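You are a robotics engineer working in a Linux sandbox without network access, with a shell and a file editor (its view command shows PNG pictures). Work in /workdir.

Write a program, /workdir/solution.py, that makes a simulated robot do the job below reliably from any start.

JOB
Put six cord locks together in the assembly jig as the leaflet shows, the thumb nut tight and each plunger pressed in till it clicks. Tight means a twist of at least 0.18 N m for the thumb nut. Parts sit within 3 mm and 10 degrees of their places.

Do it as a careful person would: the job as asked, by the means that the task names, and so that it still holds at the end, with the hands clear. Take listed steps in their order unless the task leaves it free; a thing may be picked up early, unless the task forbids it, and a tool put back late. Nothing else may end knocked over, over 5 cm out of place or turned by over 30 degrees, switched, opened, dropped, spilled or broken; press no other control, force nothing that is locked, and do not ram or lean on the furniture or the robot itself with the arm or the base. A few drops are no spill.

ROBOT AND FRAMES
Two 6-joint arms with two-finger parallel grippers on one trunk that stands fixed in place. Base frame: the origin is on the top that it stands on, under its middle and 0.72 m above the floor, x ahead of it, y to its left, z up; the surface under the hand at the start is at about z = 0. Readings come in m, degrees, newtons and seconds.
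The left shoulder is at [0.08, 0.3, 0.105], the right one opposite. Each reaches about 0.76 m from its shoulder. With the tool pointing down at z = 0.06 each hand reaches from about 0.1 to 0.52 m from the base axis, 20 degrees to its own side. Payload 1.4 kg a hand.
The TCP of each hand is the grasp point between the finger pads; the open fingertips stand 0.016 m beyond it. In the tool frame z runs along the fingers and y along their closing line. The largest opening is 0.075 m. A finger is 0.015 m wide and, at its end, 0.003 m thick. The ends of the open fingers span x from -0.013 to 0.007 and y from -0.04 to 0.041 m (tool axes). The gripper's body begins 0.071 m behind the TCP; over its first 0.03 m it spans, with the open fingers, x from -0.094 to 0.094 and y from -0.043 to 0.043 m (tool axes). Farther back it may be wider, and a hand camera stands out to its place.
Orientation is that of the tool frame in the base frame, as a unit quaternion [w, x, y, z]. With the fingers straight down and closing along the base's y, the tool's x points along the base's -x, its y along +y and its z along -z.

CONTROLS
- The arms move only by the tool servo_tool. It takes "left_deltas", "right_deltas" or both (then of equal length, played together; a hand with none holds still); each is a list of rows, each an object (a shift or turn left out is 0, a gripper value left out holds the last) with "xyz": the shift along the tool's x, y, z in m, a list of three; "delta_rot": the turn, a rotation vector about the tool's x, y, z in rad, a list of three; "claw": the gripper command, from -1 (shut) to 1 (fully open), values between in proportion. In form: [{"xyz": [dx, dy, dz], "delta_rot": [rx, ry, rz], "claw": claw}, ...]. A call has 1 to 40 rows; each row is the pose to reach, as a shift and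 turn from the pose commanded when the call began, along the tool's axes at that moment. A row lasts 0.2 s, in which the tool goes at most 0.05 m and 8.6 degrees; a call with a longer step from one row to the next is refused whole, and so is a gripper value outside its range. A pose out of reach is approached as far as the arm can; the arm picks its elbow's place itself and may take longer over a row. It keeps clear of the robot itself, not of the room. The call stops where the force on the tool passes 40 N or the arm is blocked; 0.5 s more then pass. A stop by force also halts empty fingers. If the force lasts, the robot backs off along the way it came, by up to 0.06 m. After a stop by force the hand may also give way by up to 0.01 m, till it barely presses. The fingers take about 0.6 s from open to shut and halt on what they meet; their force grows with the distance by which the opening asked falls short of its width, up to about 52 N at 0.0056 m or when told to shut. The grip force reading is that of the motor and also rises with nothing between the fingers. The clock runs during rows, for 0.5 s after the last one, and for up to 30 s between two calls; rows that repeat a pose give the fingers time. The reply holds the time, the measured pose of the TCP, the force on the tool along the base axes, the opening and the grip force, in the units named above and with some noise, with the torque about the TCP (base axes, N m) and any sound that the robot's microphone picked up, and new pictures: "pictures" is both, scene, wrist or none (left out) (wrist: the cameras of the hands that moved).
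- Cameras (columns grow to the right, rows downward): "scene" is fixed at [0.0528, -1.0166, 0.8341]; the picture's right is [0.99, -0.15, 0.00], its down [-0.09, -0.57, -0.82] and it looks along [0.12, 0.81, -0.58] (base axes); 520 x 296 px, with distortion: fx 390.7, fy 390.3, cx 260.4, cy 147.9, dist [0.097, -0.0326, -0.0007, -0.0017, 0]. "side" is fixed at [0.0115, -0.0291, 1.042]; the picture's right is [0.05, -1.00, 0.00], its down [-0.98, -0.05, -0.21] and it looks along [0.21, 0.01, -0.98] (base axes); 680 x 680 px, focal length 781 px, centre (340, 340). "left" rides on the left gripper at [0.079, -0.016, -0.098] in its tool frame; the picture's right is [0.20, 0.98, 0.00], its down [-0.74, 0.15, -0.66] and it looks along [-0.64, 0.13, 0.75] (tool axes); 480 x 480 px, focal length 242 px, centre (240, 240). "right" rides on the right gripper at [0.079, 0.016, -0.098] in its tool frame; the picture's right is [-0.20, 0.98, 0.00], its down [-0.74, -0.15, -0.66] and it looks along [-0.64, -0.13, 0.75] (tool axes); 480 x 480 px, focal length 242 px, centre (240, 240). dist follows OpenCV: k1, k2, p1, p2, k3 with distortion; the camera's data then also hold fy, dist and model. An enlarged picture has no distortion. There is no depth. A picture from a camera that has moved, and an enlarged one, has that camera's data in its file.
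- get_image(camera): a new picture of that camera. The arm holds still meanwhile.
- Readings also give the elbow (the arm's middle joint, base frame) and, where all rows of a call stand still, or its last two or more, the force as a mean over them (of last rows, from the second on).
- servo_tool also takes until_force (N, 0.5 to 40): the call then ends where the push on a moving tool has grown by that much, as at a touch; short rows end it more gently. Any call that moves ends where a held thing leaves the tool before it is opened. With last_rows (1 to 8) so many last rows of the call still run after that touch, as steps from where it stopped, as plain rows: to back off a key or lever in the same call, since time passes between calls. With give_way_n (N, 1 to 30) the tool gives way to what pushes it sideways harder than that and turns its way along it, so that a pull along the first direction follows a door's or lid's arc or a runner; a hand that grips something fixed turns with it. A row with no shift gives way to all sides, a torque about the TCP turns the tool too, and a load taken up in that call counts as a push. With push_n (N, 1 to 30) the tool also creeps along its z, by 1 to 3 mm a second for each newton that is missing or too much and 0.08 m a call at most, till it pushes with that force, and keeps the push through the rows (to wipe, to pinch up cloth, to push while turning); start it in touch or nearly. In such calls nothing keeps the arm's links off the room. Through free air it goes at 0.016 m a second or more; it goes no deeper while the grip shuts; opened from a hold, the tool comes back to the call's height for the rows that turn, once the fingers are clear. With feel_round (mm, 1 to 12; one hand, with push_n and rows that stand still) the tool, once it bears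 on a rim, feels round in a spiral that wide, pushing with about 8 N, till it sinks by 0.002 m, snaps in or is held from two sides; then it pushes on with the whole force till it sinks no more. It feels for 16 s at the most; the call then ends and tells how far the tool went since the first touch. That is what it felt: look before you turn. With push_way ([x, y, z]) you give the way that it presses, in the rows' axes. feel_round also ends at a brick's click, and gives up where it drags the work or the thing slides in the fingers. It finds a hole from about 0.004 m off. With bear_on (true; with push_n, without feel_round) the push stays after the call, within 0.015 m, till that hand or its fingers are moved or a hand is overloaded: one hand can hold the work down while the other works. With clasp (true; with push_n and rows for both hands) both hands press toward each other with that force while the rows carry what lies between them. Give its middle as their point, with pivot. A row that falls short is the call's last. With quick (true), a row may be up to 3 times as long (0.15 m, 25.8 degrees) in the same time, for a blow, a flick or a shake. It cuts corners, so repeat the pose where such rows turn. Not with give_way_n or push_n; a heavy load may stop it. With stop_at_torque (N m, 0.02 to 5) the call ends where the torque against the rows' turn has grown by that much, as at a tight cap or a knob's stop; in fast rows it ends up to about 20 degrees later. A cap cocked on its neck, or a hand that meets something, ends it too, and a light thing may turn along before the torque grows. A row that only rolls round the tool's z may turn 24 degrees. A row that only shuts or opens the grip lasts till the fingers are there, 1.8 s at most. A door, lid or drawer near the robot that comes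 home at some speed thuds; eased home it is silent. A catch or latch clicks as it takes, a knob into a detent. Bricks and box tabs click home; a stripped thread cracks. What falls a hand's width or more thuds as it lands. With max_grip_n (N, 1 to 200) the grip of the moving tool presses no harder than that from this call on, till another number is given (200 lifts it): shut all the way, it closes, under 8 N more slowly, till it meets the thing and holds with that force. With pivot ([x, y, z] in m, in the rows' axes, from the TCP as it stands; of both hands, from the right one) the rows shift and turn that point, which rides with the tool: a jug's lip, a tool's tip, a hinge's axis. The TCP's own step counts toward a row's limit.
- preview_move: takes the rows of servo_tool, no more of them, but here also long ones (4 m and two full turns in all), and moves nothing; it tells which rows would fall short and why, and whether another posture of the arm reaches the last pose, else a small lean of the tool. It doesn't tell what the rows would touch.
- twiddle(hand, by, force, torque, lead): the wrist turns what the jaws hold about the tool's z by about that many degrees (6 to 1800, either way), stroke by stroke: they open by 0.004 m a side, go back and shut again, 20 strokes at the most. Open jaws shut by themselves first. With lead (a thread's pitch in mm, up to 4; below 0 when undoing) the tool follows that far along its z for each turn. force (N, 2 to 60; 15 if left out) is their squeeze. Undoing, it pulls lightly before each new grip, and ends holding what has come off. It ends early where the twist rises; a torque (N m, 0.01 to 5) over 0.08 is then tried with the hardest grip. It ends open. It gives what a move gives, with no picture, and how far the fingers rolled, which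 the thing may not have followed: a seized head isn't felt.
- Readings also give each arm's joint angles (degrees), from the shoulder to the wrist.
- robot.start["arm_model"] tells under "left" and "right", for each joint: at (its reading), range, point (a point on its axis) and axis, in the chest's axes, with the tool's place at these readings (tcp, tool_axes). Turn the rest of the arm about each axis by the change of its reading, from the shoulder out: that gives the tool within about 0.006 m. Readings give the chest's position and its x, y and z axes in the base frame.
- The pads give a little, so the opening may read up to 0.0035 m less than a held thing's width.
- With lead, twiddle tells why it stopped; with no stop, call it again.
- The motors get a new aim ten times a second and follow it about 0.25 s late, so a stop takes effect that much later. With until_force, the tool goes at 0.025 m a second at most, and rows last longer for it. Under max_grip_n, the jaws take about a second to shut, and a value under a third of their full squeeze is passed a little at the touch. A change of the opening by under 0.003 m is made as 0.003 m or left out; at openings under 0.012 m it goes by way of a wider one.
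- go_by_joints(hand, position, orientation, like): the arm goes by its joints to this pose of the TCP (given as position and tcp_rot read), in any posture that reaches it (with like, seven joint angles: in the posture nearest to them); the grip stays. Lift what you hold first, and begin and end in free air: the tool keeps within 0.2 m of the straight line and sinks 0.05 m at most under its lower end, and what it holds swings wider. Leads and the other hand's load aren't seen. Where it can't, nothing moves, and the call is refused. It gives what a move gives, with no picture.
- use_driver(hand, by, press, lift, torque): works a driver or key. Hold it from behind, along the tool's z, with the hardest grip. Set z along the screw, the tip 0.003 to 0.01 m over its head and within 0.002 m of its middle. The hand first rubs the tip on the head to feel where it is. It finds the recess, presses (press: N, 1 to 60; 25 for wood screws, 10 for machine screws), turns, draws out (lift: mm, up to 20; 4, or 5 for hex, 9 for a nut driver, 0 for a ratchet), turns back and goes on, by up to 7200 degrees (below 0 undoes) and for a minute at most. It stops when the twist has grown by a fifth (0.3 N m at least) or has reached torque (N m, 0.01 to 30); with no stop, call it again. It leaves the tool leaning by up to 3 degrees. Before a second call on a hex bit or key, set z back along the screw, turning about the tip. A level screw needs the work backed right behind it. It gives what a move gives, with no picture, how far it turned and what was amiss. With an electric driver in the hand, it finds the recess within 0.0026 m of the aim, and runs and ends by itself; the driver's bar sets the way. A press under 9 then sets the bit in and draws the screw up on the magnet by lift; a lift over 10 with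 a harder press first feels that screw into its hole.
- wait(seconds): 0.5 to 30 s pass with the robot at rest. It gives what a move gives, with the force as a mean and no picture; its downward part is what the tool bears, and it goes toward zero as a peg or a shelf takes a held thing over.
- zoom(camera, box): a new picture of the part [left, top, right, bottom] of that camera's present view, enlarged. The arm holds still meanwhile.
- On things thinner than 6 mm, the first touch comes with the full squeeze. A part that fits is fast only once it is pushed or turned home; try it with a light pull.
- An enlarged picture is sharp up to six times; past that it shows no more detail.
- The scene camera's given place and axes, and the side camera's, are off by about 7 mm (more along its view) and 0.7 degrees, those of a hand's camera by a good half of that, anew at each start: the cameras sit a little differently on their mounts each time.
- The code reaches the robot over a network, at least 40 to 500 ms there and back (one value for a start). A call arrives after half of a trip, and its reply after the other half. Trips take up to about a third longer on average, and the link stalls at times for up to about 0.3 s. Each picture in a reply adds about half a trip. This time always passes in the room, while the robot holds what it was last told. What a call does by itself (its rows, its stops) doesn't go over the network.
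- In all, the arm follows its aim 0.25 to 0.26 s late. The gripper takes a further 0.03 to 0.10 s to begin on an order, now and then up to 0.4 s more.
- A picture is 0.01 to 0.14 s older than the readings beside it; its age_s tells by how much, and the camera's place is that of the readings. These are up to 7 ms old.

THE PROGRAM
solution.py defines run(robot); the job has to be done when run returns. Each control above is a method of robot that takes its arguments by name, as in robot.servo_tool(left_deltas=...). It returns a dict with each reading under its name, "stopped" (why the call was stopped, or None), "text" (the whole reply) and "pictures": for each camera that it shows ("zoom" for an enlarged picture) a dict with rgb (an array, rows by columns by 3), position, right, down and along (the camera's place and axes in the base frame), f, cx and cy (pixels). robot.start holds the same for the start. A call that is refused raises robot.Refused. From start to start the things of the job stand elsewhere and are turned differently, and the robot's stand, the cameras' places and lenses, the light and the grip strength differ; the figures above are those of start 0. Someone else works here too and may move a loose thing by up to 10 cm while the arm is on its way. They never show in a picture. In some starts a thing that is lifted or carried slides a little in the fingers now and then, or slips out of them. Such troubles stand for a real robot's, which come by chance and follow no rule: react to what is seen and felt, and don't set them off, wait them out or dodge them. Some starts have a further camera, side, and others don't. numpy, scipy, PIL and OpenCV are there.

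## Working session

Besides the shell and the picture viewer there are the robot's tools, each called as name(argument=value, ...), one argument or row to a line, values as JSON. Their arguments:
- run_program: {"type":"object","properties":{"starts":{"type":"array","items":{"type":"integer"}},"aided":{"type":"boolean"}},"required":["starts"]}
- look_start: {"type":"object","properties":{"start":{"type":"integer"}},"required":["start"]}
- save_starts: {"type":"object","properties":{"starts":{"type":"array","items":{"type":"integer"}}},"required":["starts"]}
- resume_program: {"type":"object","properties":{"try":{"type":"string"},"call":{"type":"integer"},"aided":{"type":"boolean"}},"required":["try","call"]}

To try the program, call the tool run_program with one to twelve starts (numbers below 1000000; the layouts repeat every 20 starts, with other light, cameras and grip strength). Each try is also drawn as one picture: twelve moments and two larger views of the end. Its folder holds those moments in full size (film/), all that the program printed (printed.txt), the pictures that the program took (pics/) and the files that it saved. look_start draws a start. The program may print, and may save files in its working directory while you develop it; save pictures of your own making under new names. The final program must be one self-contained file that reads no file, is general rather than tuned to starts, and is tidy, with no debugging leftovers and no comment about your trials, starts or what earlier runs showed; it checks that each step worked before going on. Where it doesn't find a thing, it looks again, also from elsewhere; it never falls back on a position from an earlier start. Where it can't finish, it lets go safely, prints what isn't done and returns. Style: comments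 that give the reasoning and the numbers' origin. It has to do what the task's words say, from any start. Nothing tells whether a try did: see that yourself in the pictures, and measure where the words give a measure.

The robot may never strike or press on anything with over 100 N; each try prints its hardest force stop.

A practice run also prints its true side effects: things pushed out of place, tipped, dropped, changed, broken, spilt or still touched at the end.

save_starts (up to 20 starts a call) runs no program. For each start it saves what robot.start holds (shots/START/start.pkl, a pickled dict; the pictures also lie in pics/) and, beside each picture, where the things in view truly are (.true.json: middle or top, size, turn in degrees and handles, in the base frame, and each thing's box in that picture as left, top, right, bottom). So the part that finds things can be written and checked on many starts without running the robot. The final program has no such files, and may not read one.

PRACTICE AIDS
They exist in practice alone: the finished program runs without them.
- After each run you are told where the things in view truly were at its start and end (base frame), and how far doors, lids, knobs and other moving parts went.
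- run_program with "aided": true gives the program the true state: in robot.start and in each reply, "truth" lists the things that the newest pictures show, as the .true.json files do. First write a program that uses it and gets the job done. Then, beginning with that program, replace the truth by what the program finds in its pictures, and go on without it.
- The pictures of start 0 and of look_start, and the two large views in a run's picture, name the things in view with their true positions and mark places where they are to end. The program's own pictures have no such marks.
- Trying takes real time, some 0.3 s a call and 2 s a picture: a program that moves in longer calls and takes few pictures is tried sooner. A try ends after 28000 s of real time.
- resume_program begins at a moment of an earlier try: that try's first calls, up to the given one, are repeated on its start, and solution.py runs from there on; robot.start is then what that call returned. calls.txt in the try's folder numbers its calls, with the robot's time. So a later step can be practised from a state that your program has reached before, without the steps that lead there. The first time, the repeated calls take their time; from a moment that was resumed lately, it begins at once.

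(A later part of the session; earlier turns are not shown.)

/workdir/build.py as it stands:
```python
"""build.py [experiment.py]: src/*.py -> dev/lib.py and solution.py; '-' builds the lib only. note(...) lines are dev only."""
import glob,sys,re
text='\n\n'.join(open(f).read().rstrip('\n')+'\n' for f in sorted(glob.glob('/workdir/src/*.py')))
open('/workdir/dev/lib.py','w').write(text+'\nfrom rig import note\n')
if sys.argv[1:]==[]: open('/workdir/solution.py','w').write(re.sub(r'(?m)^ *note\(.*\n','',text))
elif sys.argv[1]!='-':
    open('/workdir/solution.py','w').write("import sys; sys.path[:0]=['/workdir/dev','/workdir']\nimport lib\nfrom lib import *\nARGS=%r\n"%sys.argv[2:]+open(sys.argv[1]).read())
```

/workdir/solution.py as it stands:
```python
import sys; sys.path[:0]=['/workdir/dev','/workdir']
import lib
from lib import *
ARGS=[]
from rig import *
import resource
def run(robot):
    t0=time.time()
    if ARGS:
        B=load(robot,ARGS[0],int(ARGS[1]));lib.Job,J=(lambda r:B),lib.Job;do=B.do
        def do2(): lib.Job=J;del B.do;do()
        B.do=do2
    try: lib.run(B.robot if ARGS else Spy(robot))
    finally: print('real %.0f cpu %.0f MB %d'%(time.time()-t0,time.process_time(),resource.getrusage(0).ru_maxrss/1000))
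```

```bash
cd /workdir && cat src/k_bench.py src/h_parts.py src/g_shapes.py
```

```text
# ---------------------------------------------------------------------------------------------
# Looking round the bench
# ---------------------------------------------------------------------------------------------

# Postures of the left arm (the right one mirrors them) from which its half of the bench is seen
# from several sides. In them and between them it stays 95 mm above the bench and off the stands.
SURVEY = np.array([
    [8, -30, 38, -14, 20, -60], [-42, -10, 34, -6, 28, -74], [-4, -24, 36, -8, 26, -80],
    [-10, 22, 4, -24, 36, -90], [-42, 20, 0, -10, 42, -106], [-56, 40, -38, -6, 8, -52],
    [-74, -2, 24, -8, 10, -54], [-68, -27, 27, -14, 4, 100], [-18, -22, 38, -14, -20, 62],
    [4, -12, 40, -44, -42, 108], [-58, -4, 22, -26, -18, 94], [-34, 38, -38, -6, -8, 110],
    [2, 24, -6, -10, -40, 88], [12, 18, -2, -14, -14, 80]]) * DEG


def find_bar(views):
    blue = top_view(views, map(blueness, views), map_points(2, BAR_HEIGHT))
    score, *place = best_rectangle(blue, 1 - blue, 2, *np.ptp(BAR.points, axis=0)[:2])
    if score < .2:
        raise Trouble("the keeper bar isn't to be seen")
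    return flat(*place, BAR_HEIGHT)


class Bench:
    """The two arms and what they know of the bench. One arm works while the other is parked."""

    def __init__(self, robot):
        self.robot = robot
        self.arms = [Arm(robot, hand) for hand in SIDE]
        self.calibration = self.scene = None
        self.stains = np.zeros(MAP_SIZE[::-1], bool)    # patches that turned out to be no part

    def make_way_for(self, arm):
        for other in self.arms:
            if other is not arm:
                self.park(other)

    def travel(self, arm, joints, gap=None, load=NO_LOAD, without=()):
        self.make_way_for(arm)
        arm.follow(plan_way(self.scene, self.scene.solids(without), arm, joints, arm.gap, load), gap)

    def park(self, arm):
        parked = PARKED * arm.mirror
        if abs(arm.joints - parked).max() > 4 * DEG:
            arm.follow(plan_way(self.scene, self.scene.solids(), arm, parked, arm.gap)
                       if self.scene else joint_steps(arm.joints, parked))

    def survey(self, fingertips=None):
        """Pictures of the whole bench. Close-ups of the fingertips go into a dict, if one is given."""
        views = []
        for arm in self.arms:
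            self.make_way_for(None)
            for count, joints in enumerate(SURVEY * arm.mirror):
                arm.follow(joint_steps(arm.joints, joints), WIDEST, pictures='wrist')
                views.append(View(arm, arm.reply['pictures'][arm.hand]))
                if fingertips is not None and count % 2:
                    for side, mark in TIP_MARKS.items():
                        column, row = (views[-1].pixels(carry(views[-1].tool, mark))[0] - 40).round()
                        box = [int(edge) for edge in (column, row, column + 80, row + 80)]
                        fingertips.setdefault((arm, side), []).append(arm.view(box))
            arm.follow(joint_steps(arm.joints, PARKED * arm.mirror))
        return views

    def get_bearings(self):
        fingertips = {}
        views = self.survey(fingertips)
        note('SURVEY', self, views, fingertips)
        self.calibration = Calibration(self.arms, views, fingertips)
        self.calibration.fit()
        scene = Scene(self.calibration.fixtures)
        scene.parts.append(Part(BAR, find_bar(views)))
        scene.map_tall_things(views)
        self.scene = scene
        self.search(views, origin(self.arms[1].tool))
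        if self.missing():      # it may have been moved meanwhile
            self.search(self.survey(), origin(scene.jig))

    def look(self, point, side=None):
        """A close-up of a point, as nearly as can be from the given side."""
        for arm in self.arms:
            camera = arm.tool @ arm.mount()
            x, y, z = carry(inverse(camera), point)[0]
            in_picture = abs(x) < .8 * z and -.8 * z < y < -.28 * z     # clear above the fingers
            if in_picture and sight_cost(self.scene, camera[None], point, side)[0] < 10:
                return arm.close_up(point, 46)
        arm, joints = plan_look(self.scene, self.arms, point, side)
        self.travel(arm, joints, WIDEST)
        return arm.close_up(point, 46)

    def look_round(self, point):
        views = []
        for side in (None, *unit(np.array([[-1, 1, 1.2], [1, 1, 1.2], [1, -1, 1.2], [-1, -1, 1.2]]))):
            with suppress(Trouble):
                views.append(self.look(point, side))
        return views

    def missing(self):
        return [shape for shape, places in PLACES.items()
                if sum(part.shape is shape for part in self.scene.parts) < len(places)]

    def inspect(self, point, reach=12):
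        """Looks closely for a missing part near a point, notes it, and tells whether it was there."""
        scene, floor = self.scene, self.scene.floor(point)
        try:
            view = self.look(np.r_[point[:2], floor + 7])
        except Trouble:
            return False
        shape, place, share = recognise(view, point, floor, WAYS_TO_LIE, reach)
        if shape and scene.floor(Part(shape, place).middle) != floor:
            point = Part(shape, place).middle
            shape, place, share = recognise(view, point, scene.floor(point), [shape], reach)
        if shape is BALL and BALL in self.missing() and (share < .7 or tilt_of(place) > DEG):
            views = self.look_round(origin(place)) or [view]
            place = rolled_ball(views, origin(place))
            note('rolled', origin(place), tilt_of(place) / DEG, self.robot.near('ball', origin(place)), views=(views, BALL, place))
        note('inspect', point, floor, shape and (shape.name, Part(shape, place).middle, tilt_of(place) // DEG, round(share, 2)), view=(view, shape, place))
        if shape in self.missing():
            part = Part(shape, scene.off_walls(shape, place))
            if all(length((part.middle - other.middle)[:2]) > 6
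                   for other in scene.parts if other.shape is part.shape):
                scene.parts.append(part)
                return True
        return False

    def inspect_all(self, spots):
        for spot in spots:
            if self.missing():
                self.inspect(spot)

    def unexplained(self, marked):
        """Points in the marked patches (a 1 mm map) that no known thing accounts for."""
        points, left = map_points(1, 0)[marked], np.zeros(marked.shape, np.uint8)
        left[marked] = beside(self.scene.solids(), points).min(1) > 2.5
        depth = smooth(cv2.distanceTransform(left, cv2.DIST_L2, 5), 1)
        return map_points(1, 0)[(depth > 1.3) & (depth == cv2.dilate(depth, disc(9)))]

    def inspect_patches(self, marked, at):
        """Goes from patch to patch, one arm's side first, as long as parts are missing."""
        marked = marked & ~self.stains
        while self.missing() and len(spots := self.unexplained(marked)):
            at = min(spots, key=lambda spot: length(spot - at) + 300 * (spot[1] * at[1] < 0))
            apart = length(map_points(1, 0) - at)
            marked &= apart > 8
            if not self.inspect(at, 10):
                self.stains |= apart < 10

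    def search(self, views, near, everywhere=False):
        """Finds what is missing, the clearest patches first. Steel doesn't show from afar on pale
        things, so the tray's pockets and the jig's tabs are looked at from close by."""
        scene, points = self.scene, map_points(1, 4)
        unlike = least_unlike_mat(views, points) * (length(points) > 58) * (points[..., 0] > 10)
        scene.parts = [part for part in scene.parts if part.fitted or part.shape is BAR
                       or unlike[length(points - part.middle * [1, 1, 0]) < 6].max(initial=0) > .06]
        if BAR in self.missing():
            scene.parts.append(Part(BAR, find_bar(views)))
        unlike[unlike > .95] = 0
        aside = scene.off_tall_things(points)
        x, y = points[..., 0], points[..., 1]
        likely = everywhere | (x < 540) & ((x > 118) | (abs(abs(y) - 300) > 125))   # off the arms' plates
        self.inspect_patches((unlike > .085) & (aside > 20) & likely, near)
        self.inspect_all(carry(scene.fixtures['ball tray'], np.outer(TRAY_POCKETS, Y)))
        self.inspect_all(carry(scene.jig, [[0, -150, 0], [0, 150, 0]]))
        self.inspect_patches((unlike > .07) & (aside > 3) & likely, near)

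    def comb(self):
        """The last resort: a new search, then close-ups all over the jig, the trays and the bar."""
        self.stains[:] = False
        self.search(self.survey(), origin(self.scene.jig), everywhere=True)
        spots = map_points(20, 0).reshape(-1, 3)
        solids = self.scene.solids([part for part in self.scene.parts if part.shape is not BAR])
        self.inspect_all(spots[beside(solids, spots).min(1) < 12])

    def find_again(self, part):
        """Looks for a part that was set down or lost: where it should be, then everywhere."""
        self.scene.parts.remove(part)
        if part.shape is BAR or not self.inspect(part.middle, 14):
            self.search(self.survey(), part.middle)
        if part.shape not in self.missing():
            self.scene.parts[-1].failures = part.failures
# ---------------------------------------------------------------------------------------------
# Telling parts apart in a close-up, and finding how they lie
# ---------------------------------------------------------------------------------------------

SHRINK = 3      # silhouettes are compared at a third of the picture's size
UNSEEN = (.4, 0, 0)     # cues that count neither for a part nor against it
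COIL = np.vstack([circle(*ring, 100) for ring in zip(*grid([2.8, 3.1, 3.35], np.linspace(-4.7, 4.7, 36)))])


def orientations(yaw_step, yaw_range, *rests):
    yaws = turn(Z, np.arange(0, yaw_range, yaw_step) * DEG)
    return [yaw @ turn(Y, tilt * DEG) @ turn(Z, spin * DEG) for tilt, spin in rests for yaw in yaws]


# The ways in which each part can lie, as tilt and spin about its own axis. A ball stops anywhere.
WAYS_TO_LIE = {
    BALL: orientations(15, 180, (0, 0), (180, 0))
    + orientations(24, 360, *itertools.product((60, 90, 120, 150), (0, 45, 90, 135))),
    PLUNGER: orientations(12, 360, (84, 0), (79, 90)) + orientations(20, 180, (0, 0), (180, 0)),
    SPRING: orientations(1, 1, (0, 0)) + orientations(6, 180, (90, 0)),
    NUT: orientations(1, 1, (0, 0), (180, 0)) + orientations(15, 360, (50, 0), (90, 0))}


def shrunk(image):
    return cv2.resize(image.astype(np.float32), None, fx=1 / SHRINK, fy=1 / SHRINK,
                      interpolation=cv2.INTER_AREA)


def cues(view, shape, point):
    """What the silhouettes are compared with. The first layer is near 1 where the picture looks like
    this kind of part. For a spring the others give the way the wire runs, else the dark holes."""
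    red, blue, light = view.tints(1.5)
    body, clear = ramp(red - blue, .5, .7), view.open_part(.3) > 0
    if shape is SPRING:     # steel takes on any colour, but its wire makes a fine pattern
        scale = view.scale(point)
        sharp = view.tints(.12 * scale)[2]
        fine = sharp - smooth(sharp, .3 * scale)
        grey = ramp(smooth(red - blue / 3, .3 * scale), .02, .08)
        over_bar = ramp(smooth(blueness(view), 2 * scale), .05, .2) * ramp(smooth(light, .3 * scale), -1, -.6)
        body = (ramp(smooth(np.minimum(abs(fine), .06), .22 * scale), .015, .03) * (1 - body)
                * np.maximum(grey, over_bar))
        down, right = np.gradient(fine)
        grain = (right + 1j * down) ** 2
        strength = body / (smooth(abs(grain), .25 * scale) + 1e-9)
        layers = [body] + [strength * smooth(part, .25 * scale) for part in (grain.real, grain.imag)]
    else:
        if shape is not NUT:
            body = ramp(blue - np.maximum(red, 0) / 2, .08, .18) * ramp(blue - red, .85, .7)
            body = np.maximum(body, ramp(light, -1.3, -1.8))
        usual = np.percentile(np.r_[light[(body > .5) & clear], -1], 60)
        gaps = cv2.morphologyEx(body, cv2.MORPH_CLOSE, np.ones((int(7 * view.scale(point)) | 1,) * 2)) - body
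        layers = [body, np.maximum(ramp(light - usual, -.4, -.9), gaps), 0 * body]
    return shrunk(np.where(clear[..., None], np.dstack(layers), UNSEEN))


def stencil(view, shape, place):
    """The weights that score the cues for a part in this pose, and the corner of their box."""
    outlines = [pixels for _, pixels in shape.outlines(view, place)]
    width = int(1.5 * view.scale(origin(place)) / SHRINK + .5)
    corner = np.floor(np.vstack(outlines).min(0) / SHRINK) - width
    size = (np.ceil(np.vstack(outlines).max(0) / SHRINK) + width + 1 - corner).astype(int)[::-1]

    def filled(polygons):
        layer = np.zeros(size * SHRINK, np.uint8)
        for polygon in polygons:
            cv2.fillConvexPoly(layer, (polygon - corner * SHRINK).round().astype(np.int32), 1)
        return shrunk(layer)

    body = filled(outlines)
    band = cv2.dilate(body, disc(width)) - body
    if shape is SPRING:
        wire = carry(place, COIL)
        order = np.argsort(-length(wire - origin(view.camera)))     # near turns hide far ones
        normals = view.normals(wire, np.cross(place[:3, 2], wire - origin(place))) @ [1, 1j]
        columns, rows = ((view.pixels(wire) + .5) / SHRINK - corner).astype(int)[order].T
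        grain = np.zeros(size, complex)
        grain[rows, columns] = normals[order] ** 2
        weights = np.dstack([abs(grain), grain.real, grain.imag]) * [.4, .7, .7] / abs(grain).sum()
    else:
        holes = filled([view.pixels(carry(place, rim)) for rim in shape.open_mouths(view, place, .05)])
        weights = np.dstack([body - holes, 2 * holes - body * (shape is BALL), 0 * body]) / body.sum()
    weights[..., 0] -= band / band.sum() * (.4 if shape is SPRING else .7)
    return weights.astype(np.float32), corner


def along_sight(view, shape, place, expected, doubt):
    """A picture tells no depth. This puts a part on its line of sight where its middle is nearest
    to the expected one; the doubt about that is so many times greater sideways than in height."""
    middle = carry(place, shape.middle)[0]
    sight = unit(middle - origin(view.camera))
    weighted = sight * [1, 1, doubt ** 2]
    return shift(sight * (weighted @ (expected - middle)) / (weighted @ sight)) @ place


def match(view, shape, places, reach, doubt, ranked=True):
    """Slides each pose's silhouette over the picture, by so many mm at most.
    Returns (score, pose), best first; a good match scores about 0.8."""
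    point, found = carry(places[0], shape.middle)[0], []
    layers, steps = cues(view, shape, point), int(reach * view.scale(point) / SHRINK)
    for place in places:
        weights, corner = stencil(view, shape, place)
        window = cv2.warpAffine(layers, np.c_[np.eye(2), steps - corner],
                                np.add(weights.shape[1::-1], 2 * steps), borderValue=UNSEEN)
        _, score, _, at = cv2.minMaxLoc(cv2.matchTemplate(window, weights, cv2.TM_CCORR))
        middle = carry(place, shape.middle)[0]
        slide = view.camera[:3, :2] @ np.subtract(at, steps) * SHRINK / view.scale(middle)
        found.append((score, along_sight(view, shape, shift(slide) @ place, middle, doubt)))
        if ranked and found[0][0] < .15:   # nothing of the kind is there, however it lies
            break
    return sorted(found, key=lambda entry: -entry[0] * ranked)


def refine(view, shape, place, spread, doubt, axes=np.eye(3)):
    """Moves a pose till the part's edges lie on the picture's. The spread tells how far it may
    turn about the axes (degrees). Returns the share of edges that fit, and the pose."""
    middle = carry(place, shape.middle)[0]
    pivot, scale = pose(axes, middle), view.scale(middle)
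    local, sight = inverse(pivot) @ place, unit(middle - origin(view.camera))
    weighted = sight * [1, 1, doubt ** 2]
    sideways = np.eye(3) - np.outer(sight, weighted) / (weighted @ sight) * (shape is not BAR)

    def changed(six):
        return shift(sideways @ six[3:]) @ pivot @ nudge(six * [1, 1, 1, 0, 0, 0]) @ local

    red, blue, light = view.tints(1)
    tints = np.dstack([red, blue, light])
    outside = np.hypot(red, blue - .4) + light / 2      # rises from navy to all that lies around
    if shape is NUT:
        outside = blue - red
    elif shape is BAR:
        outside = (view.rgb[..., 0].astype(np.float32) - view.rgb[..., 2]) / 200
    clear, change = view.open_part(.8), np.zeros(6)
    for reach in np.geomspace(max(1.2 * scale, 8), max(.3 * scale, 2), 5):
        points, normals, outer = shape.edges(view, place)
        pixels = view.pixels(carry(place, points))
        offsets, rise = steepest_rise(outside, pixels, normals, reach)
        offsets += .15 * scale * (shape is not BAR)     # a round part's rim mirrors what is behind it
        if not outer.all():
            face = np.median(sample(tints, pixels + .8 * scale * normals)[~outer], 0)
            # The nut's bore mirrors any colour; in a ball only what is darker than its face is a hole.
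            unlike = length(tints - face) if shape is NUT else np.maximum(face[2] - light, -.1)
            inner = steepest_rise(np.exp(-unlike), pixels, normals, reach)
            offsets, rise = np.where(outer, (offsets, rise), inner)
        seen, shown = pixels + offsets[:, None] * normals, sample(clear, pixels) == 1
        good = shown & (rise > .02)

        def misfits(six):
            pixels = view.pixels(carry(changed(six), points))
            return ((pixels - seen) * normals).sum(1)[good] / (reach / 3)

        change = solve(misfits, change, np.zeros(6), np.r_[np.multiply(spread, DEG), 5, 5, 5])
        place = changed(change)
    return (abs(misfits(change)) < 2).sum() / max(shown.sum(), 30), place


def laid_down(shape, turns, point, floor):
    """The part in these orientations with its middle over the point, resting on that floor."""
    lowest = (turns[:, 2, :3] @ shape.points.T).min(1)
    return shift(np.c_[point[:2] - carry(turns, shape.middle)[:, 0, :2], floor - lowest]) @ turns


def settled(view, shape, place, doubt):
    """Refines the pose of a part that rests on something level."""
    if shape is SPRING:     # it has no clean outline
        return .7, place
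    if shape is BALL:
        share, place = refine(view, shape, place, [10, 10, 20], doubt)
        up = max((place[:3, 2], place[:3, 1], -place[:3, 1]), key=lambda axis: axis[2])
        if up[2] < np.cos(10 * DEG):
            return share, place
        # It stands on its foot or lies on a flat.
        place = turn(unit(np.cross(up, Z)), np.arccos(min(up[2], 1)), origin(place)) @ place
    return refine(view, shape, place, [.01, .01, .01 if shape is NUT else 20], doubt)


def recognise(view, point, floor, shapes, reach):
    """The shape and pose of the part that lies near a point, and the share of its edges that fit."""
    found = [(score, shape, place) for shape in shapes for score, place
             in match(view, shape, laid_down(shape, np.array(WAYS_TO_LIE[shape]), point, floor), reach, 30)]
    found.sort(key=lambda entry: -entry[0])
    best, best_score = (None, None, 0), 0
    for score, shape, place in found[:12]:
        if score > max(.6, found[0][0] - .05):      # other things score 0.5 at most
            share, place = settled(view, shape, place, 30)
            if score + share / 2 > best_score:
                best, best_score = (shape, place, share), score + share / 2
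    return best


def crossing(views, points):
    """Where the lines of sight to these points come closest; if in doubt, near the points."""
    sights = unit(points - np.array([origin(view.camera) for view in views]))
    weights = 1.02 * np.eye(3) - sights[:, :, None] * sights[:, None]
    return np.linalg.solve(weights.sum(0), np.einsum('nij,nj->i', weights, points))


def rolled_ball(views, point):
    """The pose of a ball that lies anyhow. One view may show just a sliver of a hole, so thousands
    of orientations are tried on views from all sides: first by the holes, then by the outline too."""
    turns, scores = pose(Rotation.random(20000, random_state=0).as_matrix()), 0
    middles = np.array([origin(match(view, GLOBE, [shift(point)], 8, 1)[0][1]) for view in views])
    for view, middle in zip(views, middles):
        dark, places = cues(view, BALL, middle)[..., 1], shift(middle) @ turns
        for rim, weight in zip(BALL.mouths, (2, 1, 1)):
            centre = rim.mean(0)
            facing = turns[:, :3, :3] @ unit(centre) @ unit(origin(view.camera) - middle)
            within, around = (sample(dark, view.pixels(carry(places, centre + (rim[::3] - centre) * size))
                                     / SHRINK).mean(1) for size in (.6, 1.4))
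            scores += weight * np.maximum(facing, 0) * (within - around - .3)
    turns = turns[np.argsort(-scores)[:200]]
    for _ in range(2):
        fits = [match(view, BALL, shift(crossing(views, middles)) @ turns, 4, 1, ranked=False) for view in views]
        best = np.argsort(-np.sum([[score for score, _ in fit] for fit in fits], 0))[:40]
        turns, middles = turns[best], np.array([origin(fit[best[0]][1]) for fit in fits])
    return shift(crossing(views, middles)) @ turns[0]
# ---------------------------------------------------------------------------------------------
# The parts' shapes, measured in enlarged pictures, and how they are laid over a picture
# ---------------------------------------------------------------------------------------------

def loop(half_x, half_y, corner, z, count=40):
    """A rectangle with round corners, anticlockwise and evenly spaced."""
    angles = (np.arange(80) + .5) * 4.5 * DEG
    rays = np.c_[np.cos(angles), np.sin(angles)]
    ring = np.sign(rays) * [half_x - corner, half_y - corner] + corner * rays
    way = np.cumsum(length(ring - np.roll(ring, 1, 0)))
    stops = np.arange(count) * way[-1] / count
    return np.c_[tuple(np.interp(stops, way, c, period=way[-1]) for c in ring.T) + ([z] * count,)]


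def circle(radius, z, count=40):
    return loop(radius, radius, radius, z, count)


def turned_part(*profile):
    return np.vstack([circle(radius, z, 48) for radius, z in profile])


def cross_holes(radius, half_y, z):
    """The two mouths of a cord hole along y."""
    return [carry(shift([0, 0, z]) @ turn(X, way * 90 * DEG), circle(radius, half_y, 24))
            for way in (1, -1)]


class Shape:
    def __init__(self, name, hulls, mouths):
        self.name = name
        self.hulls = hulls          # convex pieces, as points
        self.mouths = mouths        # rims of dark holes, anticlockwise from outside
        self.points = np.vstack(hulls)
        self.middle = (self.points.min(0) + self.points.max(0)) / 2

    def outlines(self, view, place):
        """Each piece's silhouette: the corners on the part and in the picture."""
        result = []
        for points in self.hulls:
            pixels = view.pixels(carry(place, points)).astype(np.float32)
            corners = cv2.convexHull(pixels, returnPoints=False)[:, 0]
            result.append((points[corners], pixels[corners]))
        return result

    def open_mouths(self, view, place, least=.3):
        eye = carry(inverse(place), origin(view.camera))[0]
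        return [rim for rim in self.mouths
                if unit(np.cross(rim[0] - rim.mean(0), rim[1] - rim[0])) @ unit(eye - rim[0]) > least]

    def edges(self, view, place):
        """Points on the part that show as edges, their normals, and which are on its outline."""
        outlines, points, normals = self.outlines(view, place), [], []
        for corners, pixels in outlines:
            way = np.cumsum(length(pixels - np.roll(pixels, 1, 0)))
            stops = np.arange(0, way[-1], max(way[-1] / 100, 3))
            local = np.c_[tuple(np.interp(stops, way, c, period=way[-1]) for c in corners.T)]
            seen = view.pixels(carry(place, local))
            along = unit(np.roll(seen, -1, 0) - np.roll(seen, 1, 0))
            bare = [all(other is pixels or cv2.pointPolygonTest(other, tuple(p), True) < -2
                        for _, other in outlines) for p in seen]
            points.append(local[bare])
            normals.append(np.c_[along[:, 1], -along[:, 0]][bare])
        outer = sum(map(len, points))
        for rim in self.open_mouths(view, place):
            world = carry(place, rim)
            points.append(rim)
            normals.append(view.normals(world, np.roll(world, -1, 0) - np.roll(world, 1, 0)))
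        return np.vstack(points), np.vstack(normals), np.arange(sum(map(len, points))) < outer


class Plate(Shape):
    def edges(self, view, place):
        """Only the rims of its top that hide their own wall are clean edges."""
        rims = [self.points[self.points[:, 2] == 0]] + [mouth[::-1] for mouth in self.mouths]
        tangents = np.vstack([np.roll(rim, -1, 0) - np.roll(rim, 1, 0) for rim in rims])
        points = np.vstack(rims)
        world = carry(place, points)
        normals = view.normals(world, tangents @ place[:3, :3].T)
        clean = ((view.pixels(world - 3 * place[:3, 2]) - view.pixels(world)) * normals).sum(1) < .1
        return points[clean], normals[clean], np.ones(clean.sum(), bool)


def ball_shape():
    """From the ball's middle: a 22 mm sphere with a flat foot, two flats and the socket's collar."""
    sphere = turned_part(*[(11 * np.cos(a), 11 * np.sin(a)) for a in np.linspace(-1.14, .87, 19)])
    sphere[:, 1] = np.clip(sphere[:, 1], -9, 9)
    return Shape('ball', [sphere, turned_part((7.2, 8.3), (7.2, 9.9), (6.7, COLLAR))],
                 [loop(5.25, 4.15, 2, COLLAR)] + cross_holes(3.1, 9, 1))


COLLAR = 10.4       # the socket's mouth above the ball's middle
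STEM, PLUNGER_LENGTH = 13.5, 21.2
POCKETS = np.array([-105, -73, -41, 41, 73, 105])   # along the jig and the bar, from the stud
TRAY_POCKETS = np.arange(-90, 91, 36)
FOOT_DROP = 10      # the ball's foot below its middle
SEAT = 19           # a seated ball's middle above the bench
BAR_HEIGHT = 11
POST_TOP, BAR_TOP, PIN_TIP, STUD_TIP = 27, 30, 35.2, 43.6   # above the bench
PINS = np.array([-128, 128])

BALL = ball_shape()
GLOBE = Shape('ball, roughly', [turned_part(*[(10.4 * np.cos(a), 10.4 * np.sin(a)) for a in np.linspace(-1.5, 1.5, 19)])], [])
PLUNGER = Shape('plunger',      # from the end of its stem
                [np.vstack([loop(4.97, 3.88, 1.9, z, 60) for z in (0, STEM)]),
                 turned_part((6.35, STEM), (6.35, 19.6), (4.9, 20.5), (1, PLUNGER_LENGTH))], [])
HEAD = Shape("plunger's head", PLUNGER.hulls[1:], [])
SPRING = Shape('spring', [turned_part((3.5, -5), (3.5, 5))], [])
NUT = Shape('thumb nut',        # from the face of its hub
            [turned_part((8, 0), (8, 6)), turned_part((13, 6), (13, 15.3), (12.3, 16))],
            [circle(3.3, 16)])
BAR = Plate('keeper bar',       # from the middle of its top
            [np.vstack([loop(18, 138, .1, z, 312) for z in (0, -BAR_HEIGHT)])],
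            [circle(8.5, 0, 24) + y * Y for y in POCKETS] + [circle(3.3, 0, 12) + y * Y for y in (0, *PINS)])
# The leaflet's order, and where along the jig the parts of each kind go.
PLACES = {BALL: POCKETS, BAR: [0], NUT: [0], SPRING: POCKETS, PLUNGER: POCKETS}
```

```bash
cd /workdir && cat dev/rig.py exp/full.py lg; python3 build.py exp/full.py; ls runs | tail -20; df -h /workdir | tail -1
```

```text
"""dev harness: counts calls, keeps truth, checkpoints."""
import pickle,os,time,numpy as np
np.set_printoptions(precision=2,suppress=True,linewidth=190)
T0=time.time();CAP=[4000]
class Spy:
    def __init__(s,robot,n=0): s.r=robot;s.n=n;s.truth={};s.start=robot.start;s.Refused=robot.Refused;s.last=[];SPY[0]=s
    def __reduce__(s): return (str,('',))
    def __getattr__(s,k):
        def f(**kw):
            if time.time()-T0>CAP[0]: raise SystemError('time cap')
            s.n+=1;r=getattr(s.r,k)(**kw)
            open('replies.txt','a').write('%d %s %s || %s\n'%(s.n,k,{a:(len(b),b[-1]) if 'deltas' in a else b for a,b in kw.items()},r.get('text','').replace('\n',' | ')))
            if r.get('truth'): s.last=r['truth']
            return r
        return f
    def near(s,name,p):
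        c=[t for t in s.last if name in t['name']]
        if not c: return None
        t=min(c,key=lambda t:np.linalg.norm(np.array(t['centre'])*1000-p));return (np.array(t['centre'])*1000).round(1),t.get('yaw'),t.get('tilt')
def save(B):
    os.makedirs('ck',exist_ok=True);V=B.calibration.views;B.calibration.views=[];R=[a.reply for a in B.arms]
    for a in B.arms: a.reply=None
    pickle.dump(B,open('ck/%d.pkl'%B.robot.n,'wb'));B.calibration.views=V
    for a,r in zip(B.arms,R): a.reply=r
def load(robot,run,n):
    B=pickle.load(open(f'/workdir/runs/{run}/ck/{n}.pkl','rb'));B.robot=Spy(robot,n)
    for a in B.arms: a.robot=B.robot;a.refused=getattr(a,'refused',[])
    r=robot.start if 'left_position' in robot.start else B.robot.wait(seconds=.5)
    for a in B.arms:
        old=a.read;a.note(r)
        if abs(old-a.read).max()>1: print('DIVERGED',a.hand,(old-a.read)[:3,3]);a.aim=a.read
    import lib
    for p in B.scene.parts:
        p.shape={s.name:s for s in lib.GRIPS}[p.shape.name]
        if 'place' in p.__dict__: p.place=p.__dict__.pop('place')
    return B
SPY=[None];NT=[];NI=[0]
def note(*a,view=None,views=None):
    import cv2,lib
    n=SPY[0].n if SPY[0] else 0
    if a[0]=='TROUBLE':
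        NT.append(1)
        if len(NT)>9: CAP[0]=0
    if a[0]=='inspect':
        NI[0]=0 if a[-1] else NI[0]+1
        if NI[0]>90: CAP[0]=0
    if a[0]=='SURVEY':
        R=[x.reply for x in a[1].arms]
        for x in a[1].arms: x.reply=None
        pickle.dump(a[1:],open('s.pkl','wb'))
        for x,r in zip(a[1].arms,R): x.reply=r
        return
    if a[0]=='CHECKPOINT': save(a[1]);a=('ck','%.0f'%time.process_time())
    s=' '.join('%.2f'%x if isinstance(x,(float,np.floating)) else str(x) for x in a)
    open('log.txt','a').write(f'{n} {s}\n')
    for k,(v,S,T) in enumerate([view] if view else [(v,*views[1:]) for v in views[0]] if views else []):
        a=(a[0].rstrip('01234')+str(k),) if views else a
        os.makedirs('v',exist_ok=True);im=v.rgb.copy()
        if S is not None:
            for p in v.pixels(lib.carry(T,S.edges(v,T)[0])): cv2.circle(im,tuple((np.clip(p,-99,999)*16).astype(int)),12,(255,60,0),-1,16,4)
        cv2.putText(im,f'{n} {s[:24]}',(3,24),0,.8,(255,255,0),2);cv2.imwrite('v/%04d_%s.jpg'%(n,a[0]),im[...,::-1])
        arm,v.arm=v.arm,None;pickle.dump((v,S and S.name,T),open('v/%04d_%s.pkl'%(n,a[0]),'wb'));v.arm=arm
from rig import *
import resource,traceback
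def run(robot):
    t0=time.time();lib.print=lambda s:None if s.startswith('Having') else print(s)
    if ARGS:
        B=load(robot,ARGS[0],int(ARGS[1]));lib.Job,J=(lambda r:B),lib.Job;do=B.do
        def do2(): lib.Job=J;del B.do;do()
        B.do=do2
    try: lib.run(B.robot if ARGS else Spy(robot))
    except Exception as e: print('ABORT',repr(e));open('log.txt','a').write(traceback.format_exc())
    print('troubles %d real %.0f cpu %.0f MB %d'%(len(NT),time.time()-t0,time.process_time(),resource.getrusage(0).ru_maxrss/1000))
#!/bin/sh
# lg RUN FROM TO [grep -v pattern]
sed 's/np.float64//;s/array//;s/  */ /g;s/\[ /[/g' /workdir/runs/$1/log.txt | awk -v a=$2 -v b=$3 '$1+0>=a && $1+0<=b' | grep -v "inspect.*None$\| ck " | grep -v "${4:-zzzz}" | cut -c1-${W:-130}
028_start201
028_start202
029_start201
029_start202
029_start203
029_start204
029_start206
029_start207
029_start208
029_start209
029_start210
029_start211
029_start212
029_start213
030_start201
030_start202
031_start201
031_start202
031_start203
031_start204
/dev/vda        252G  6.1G   76G   8% /
```

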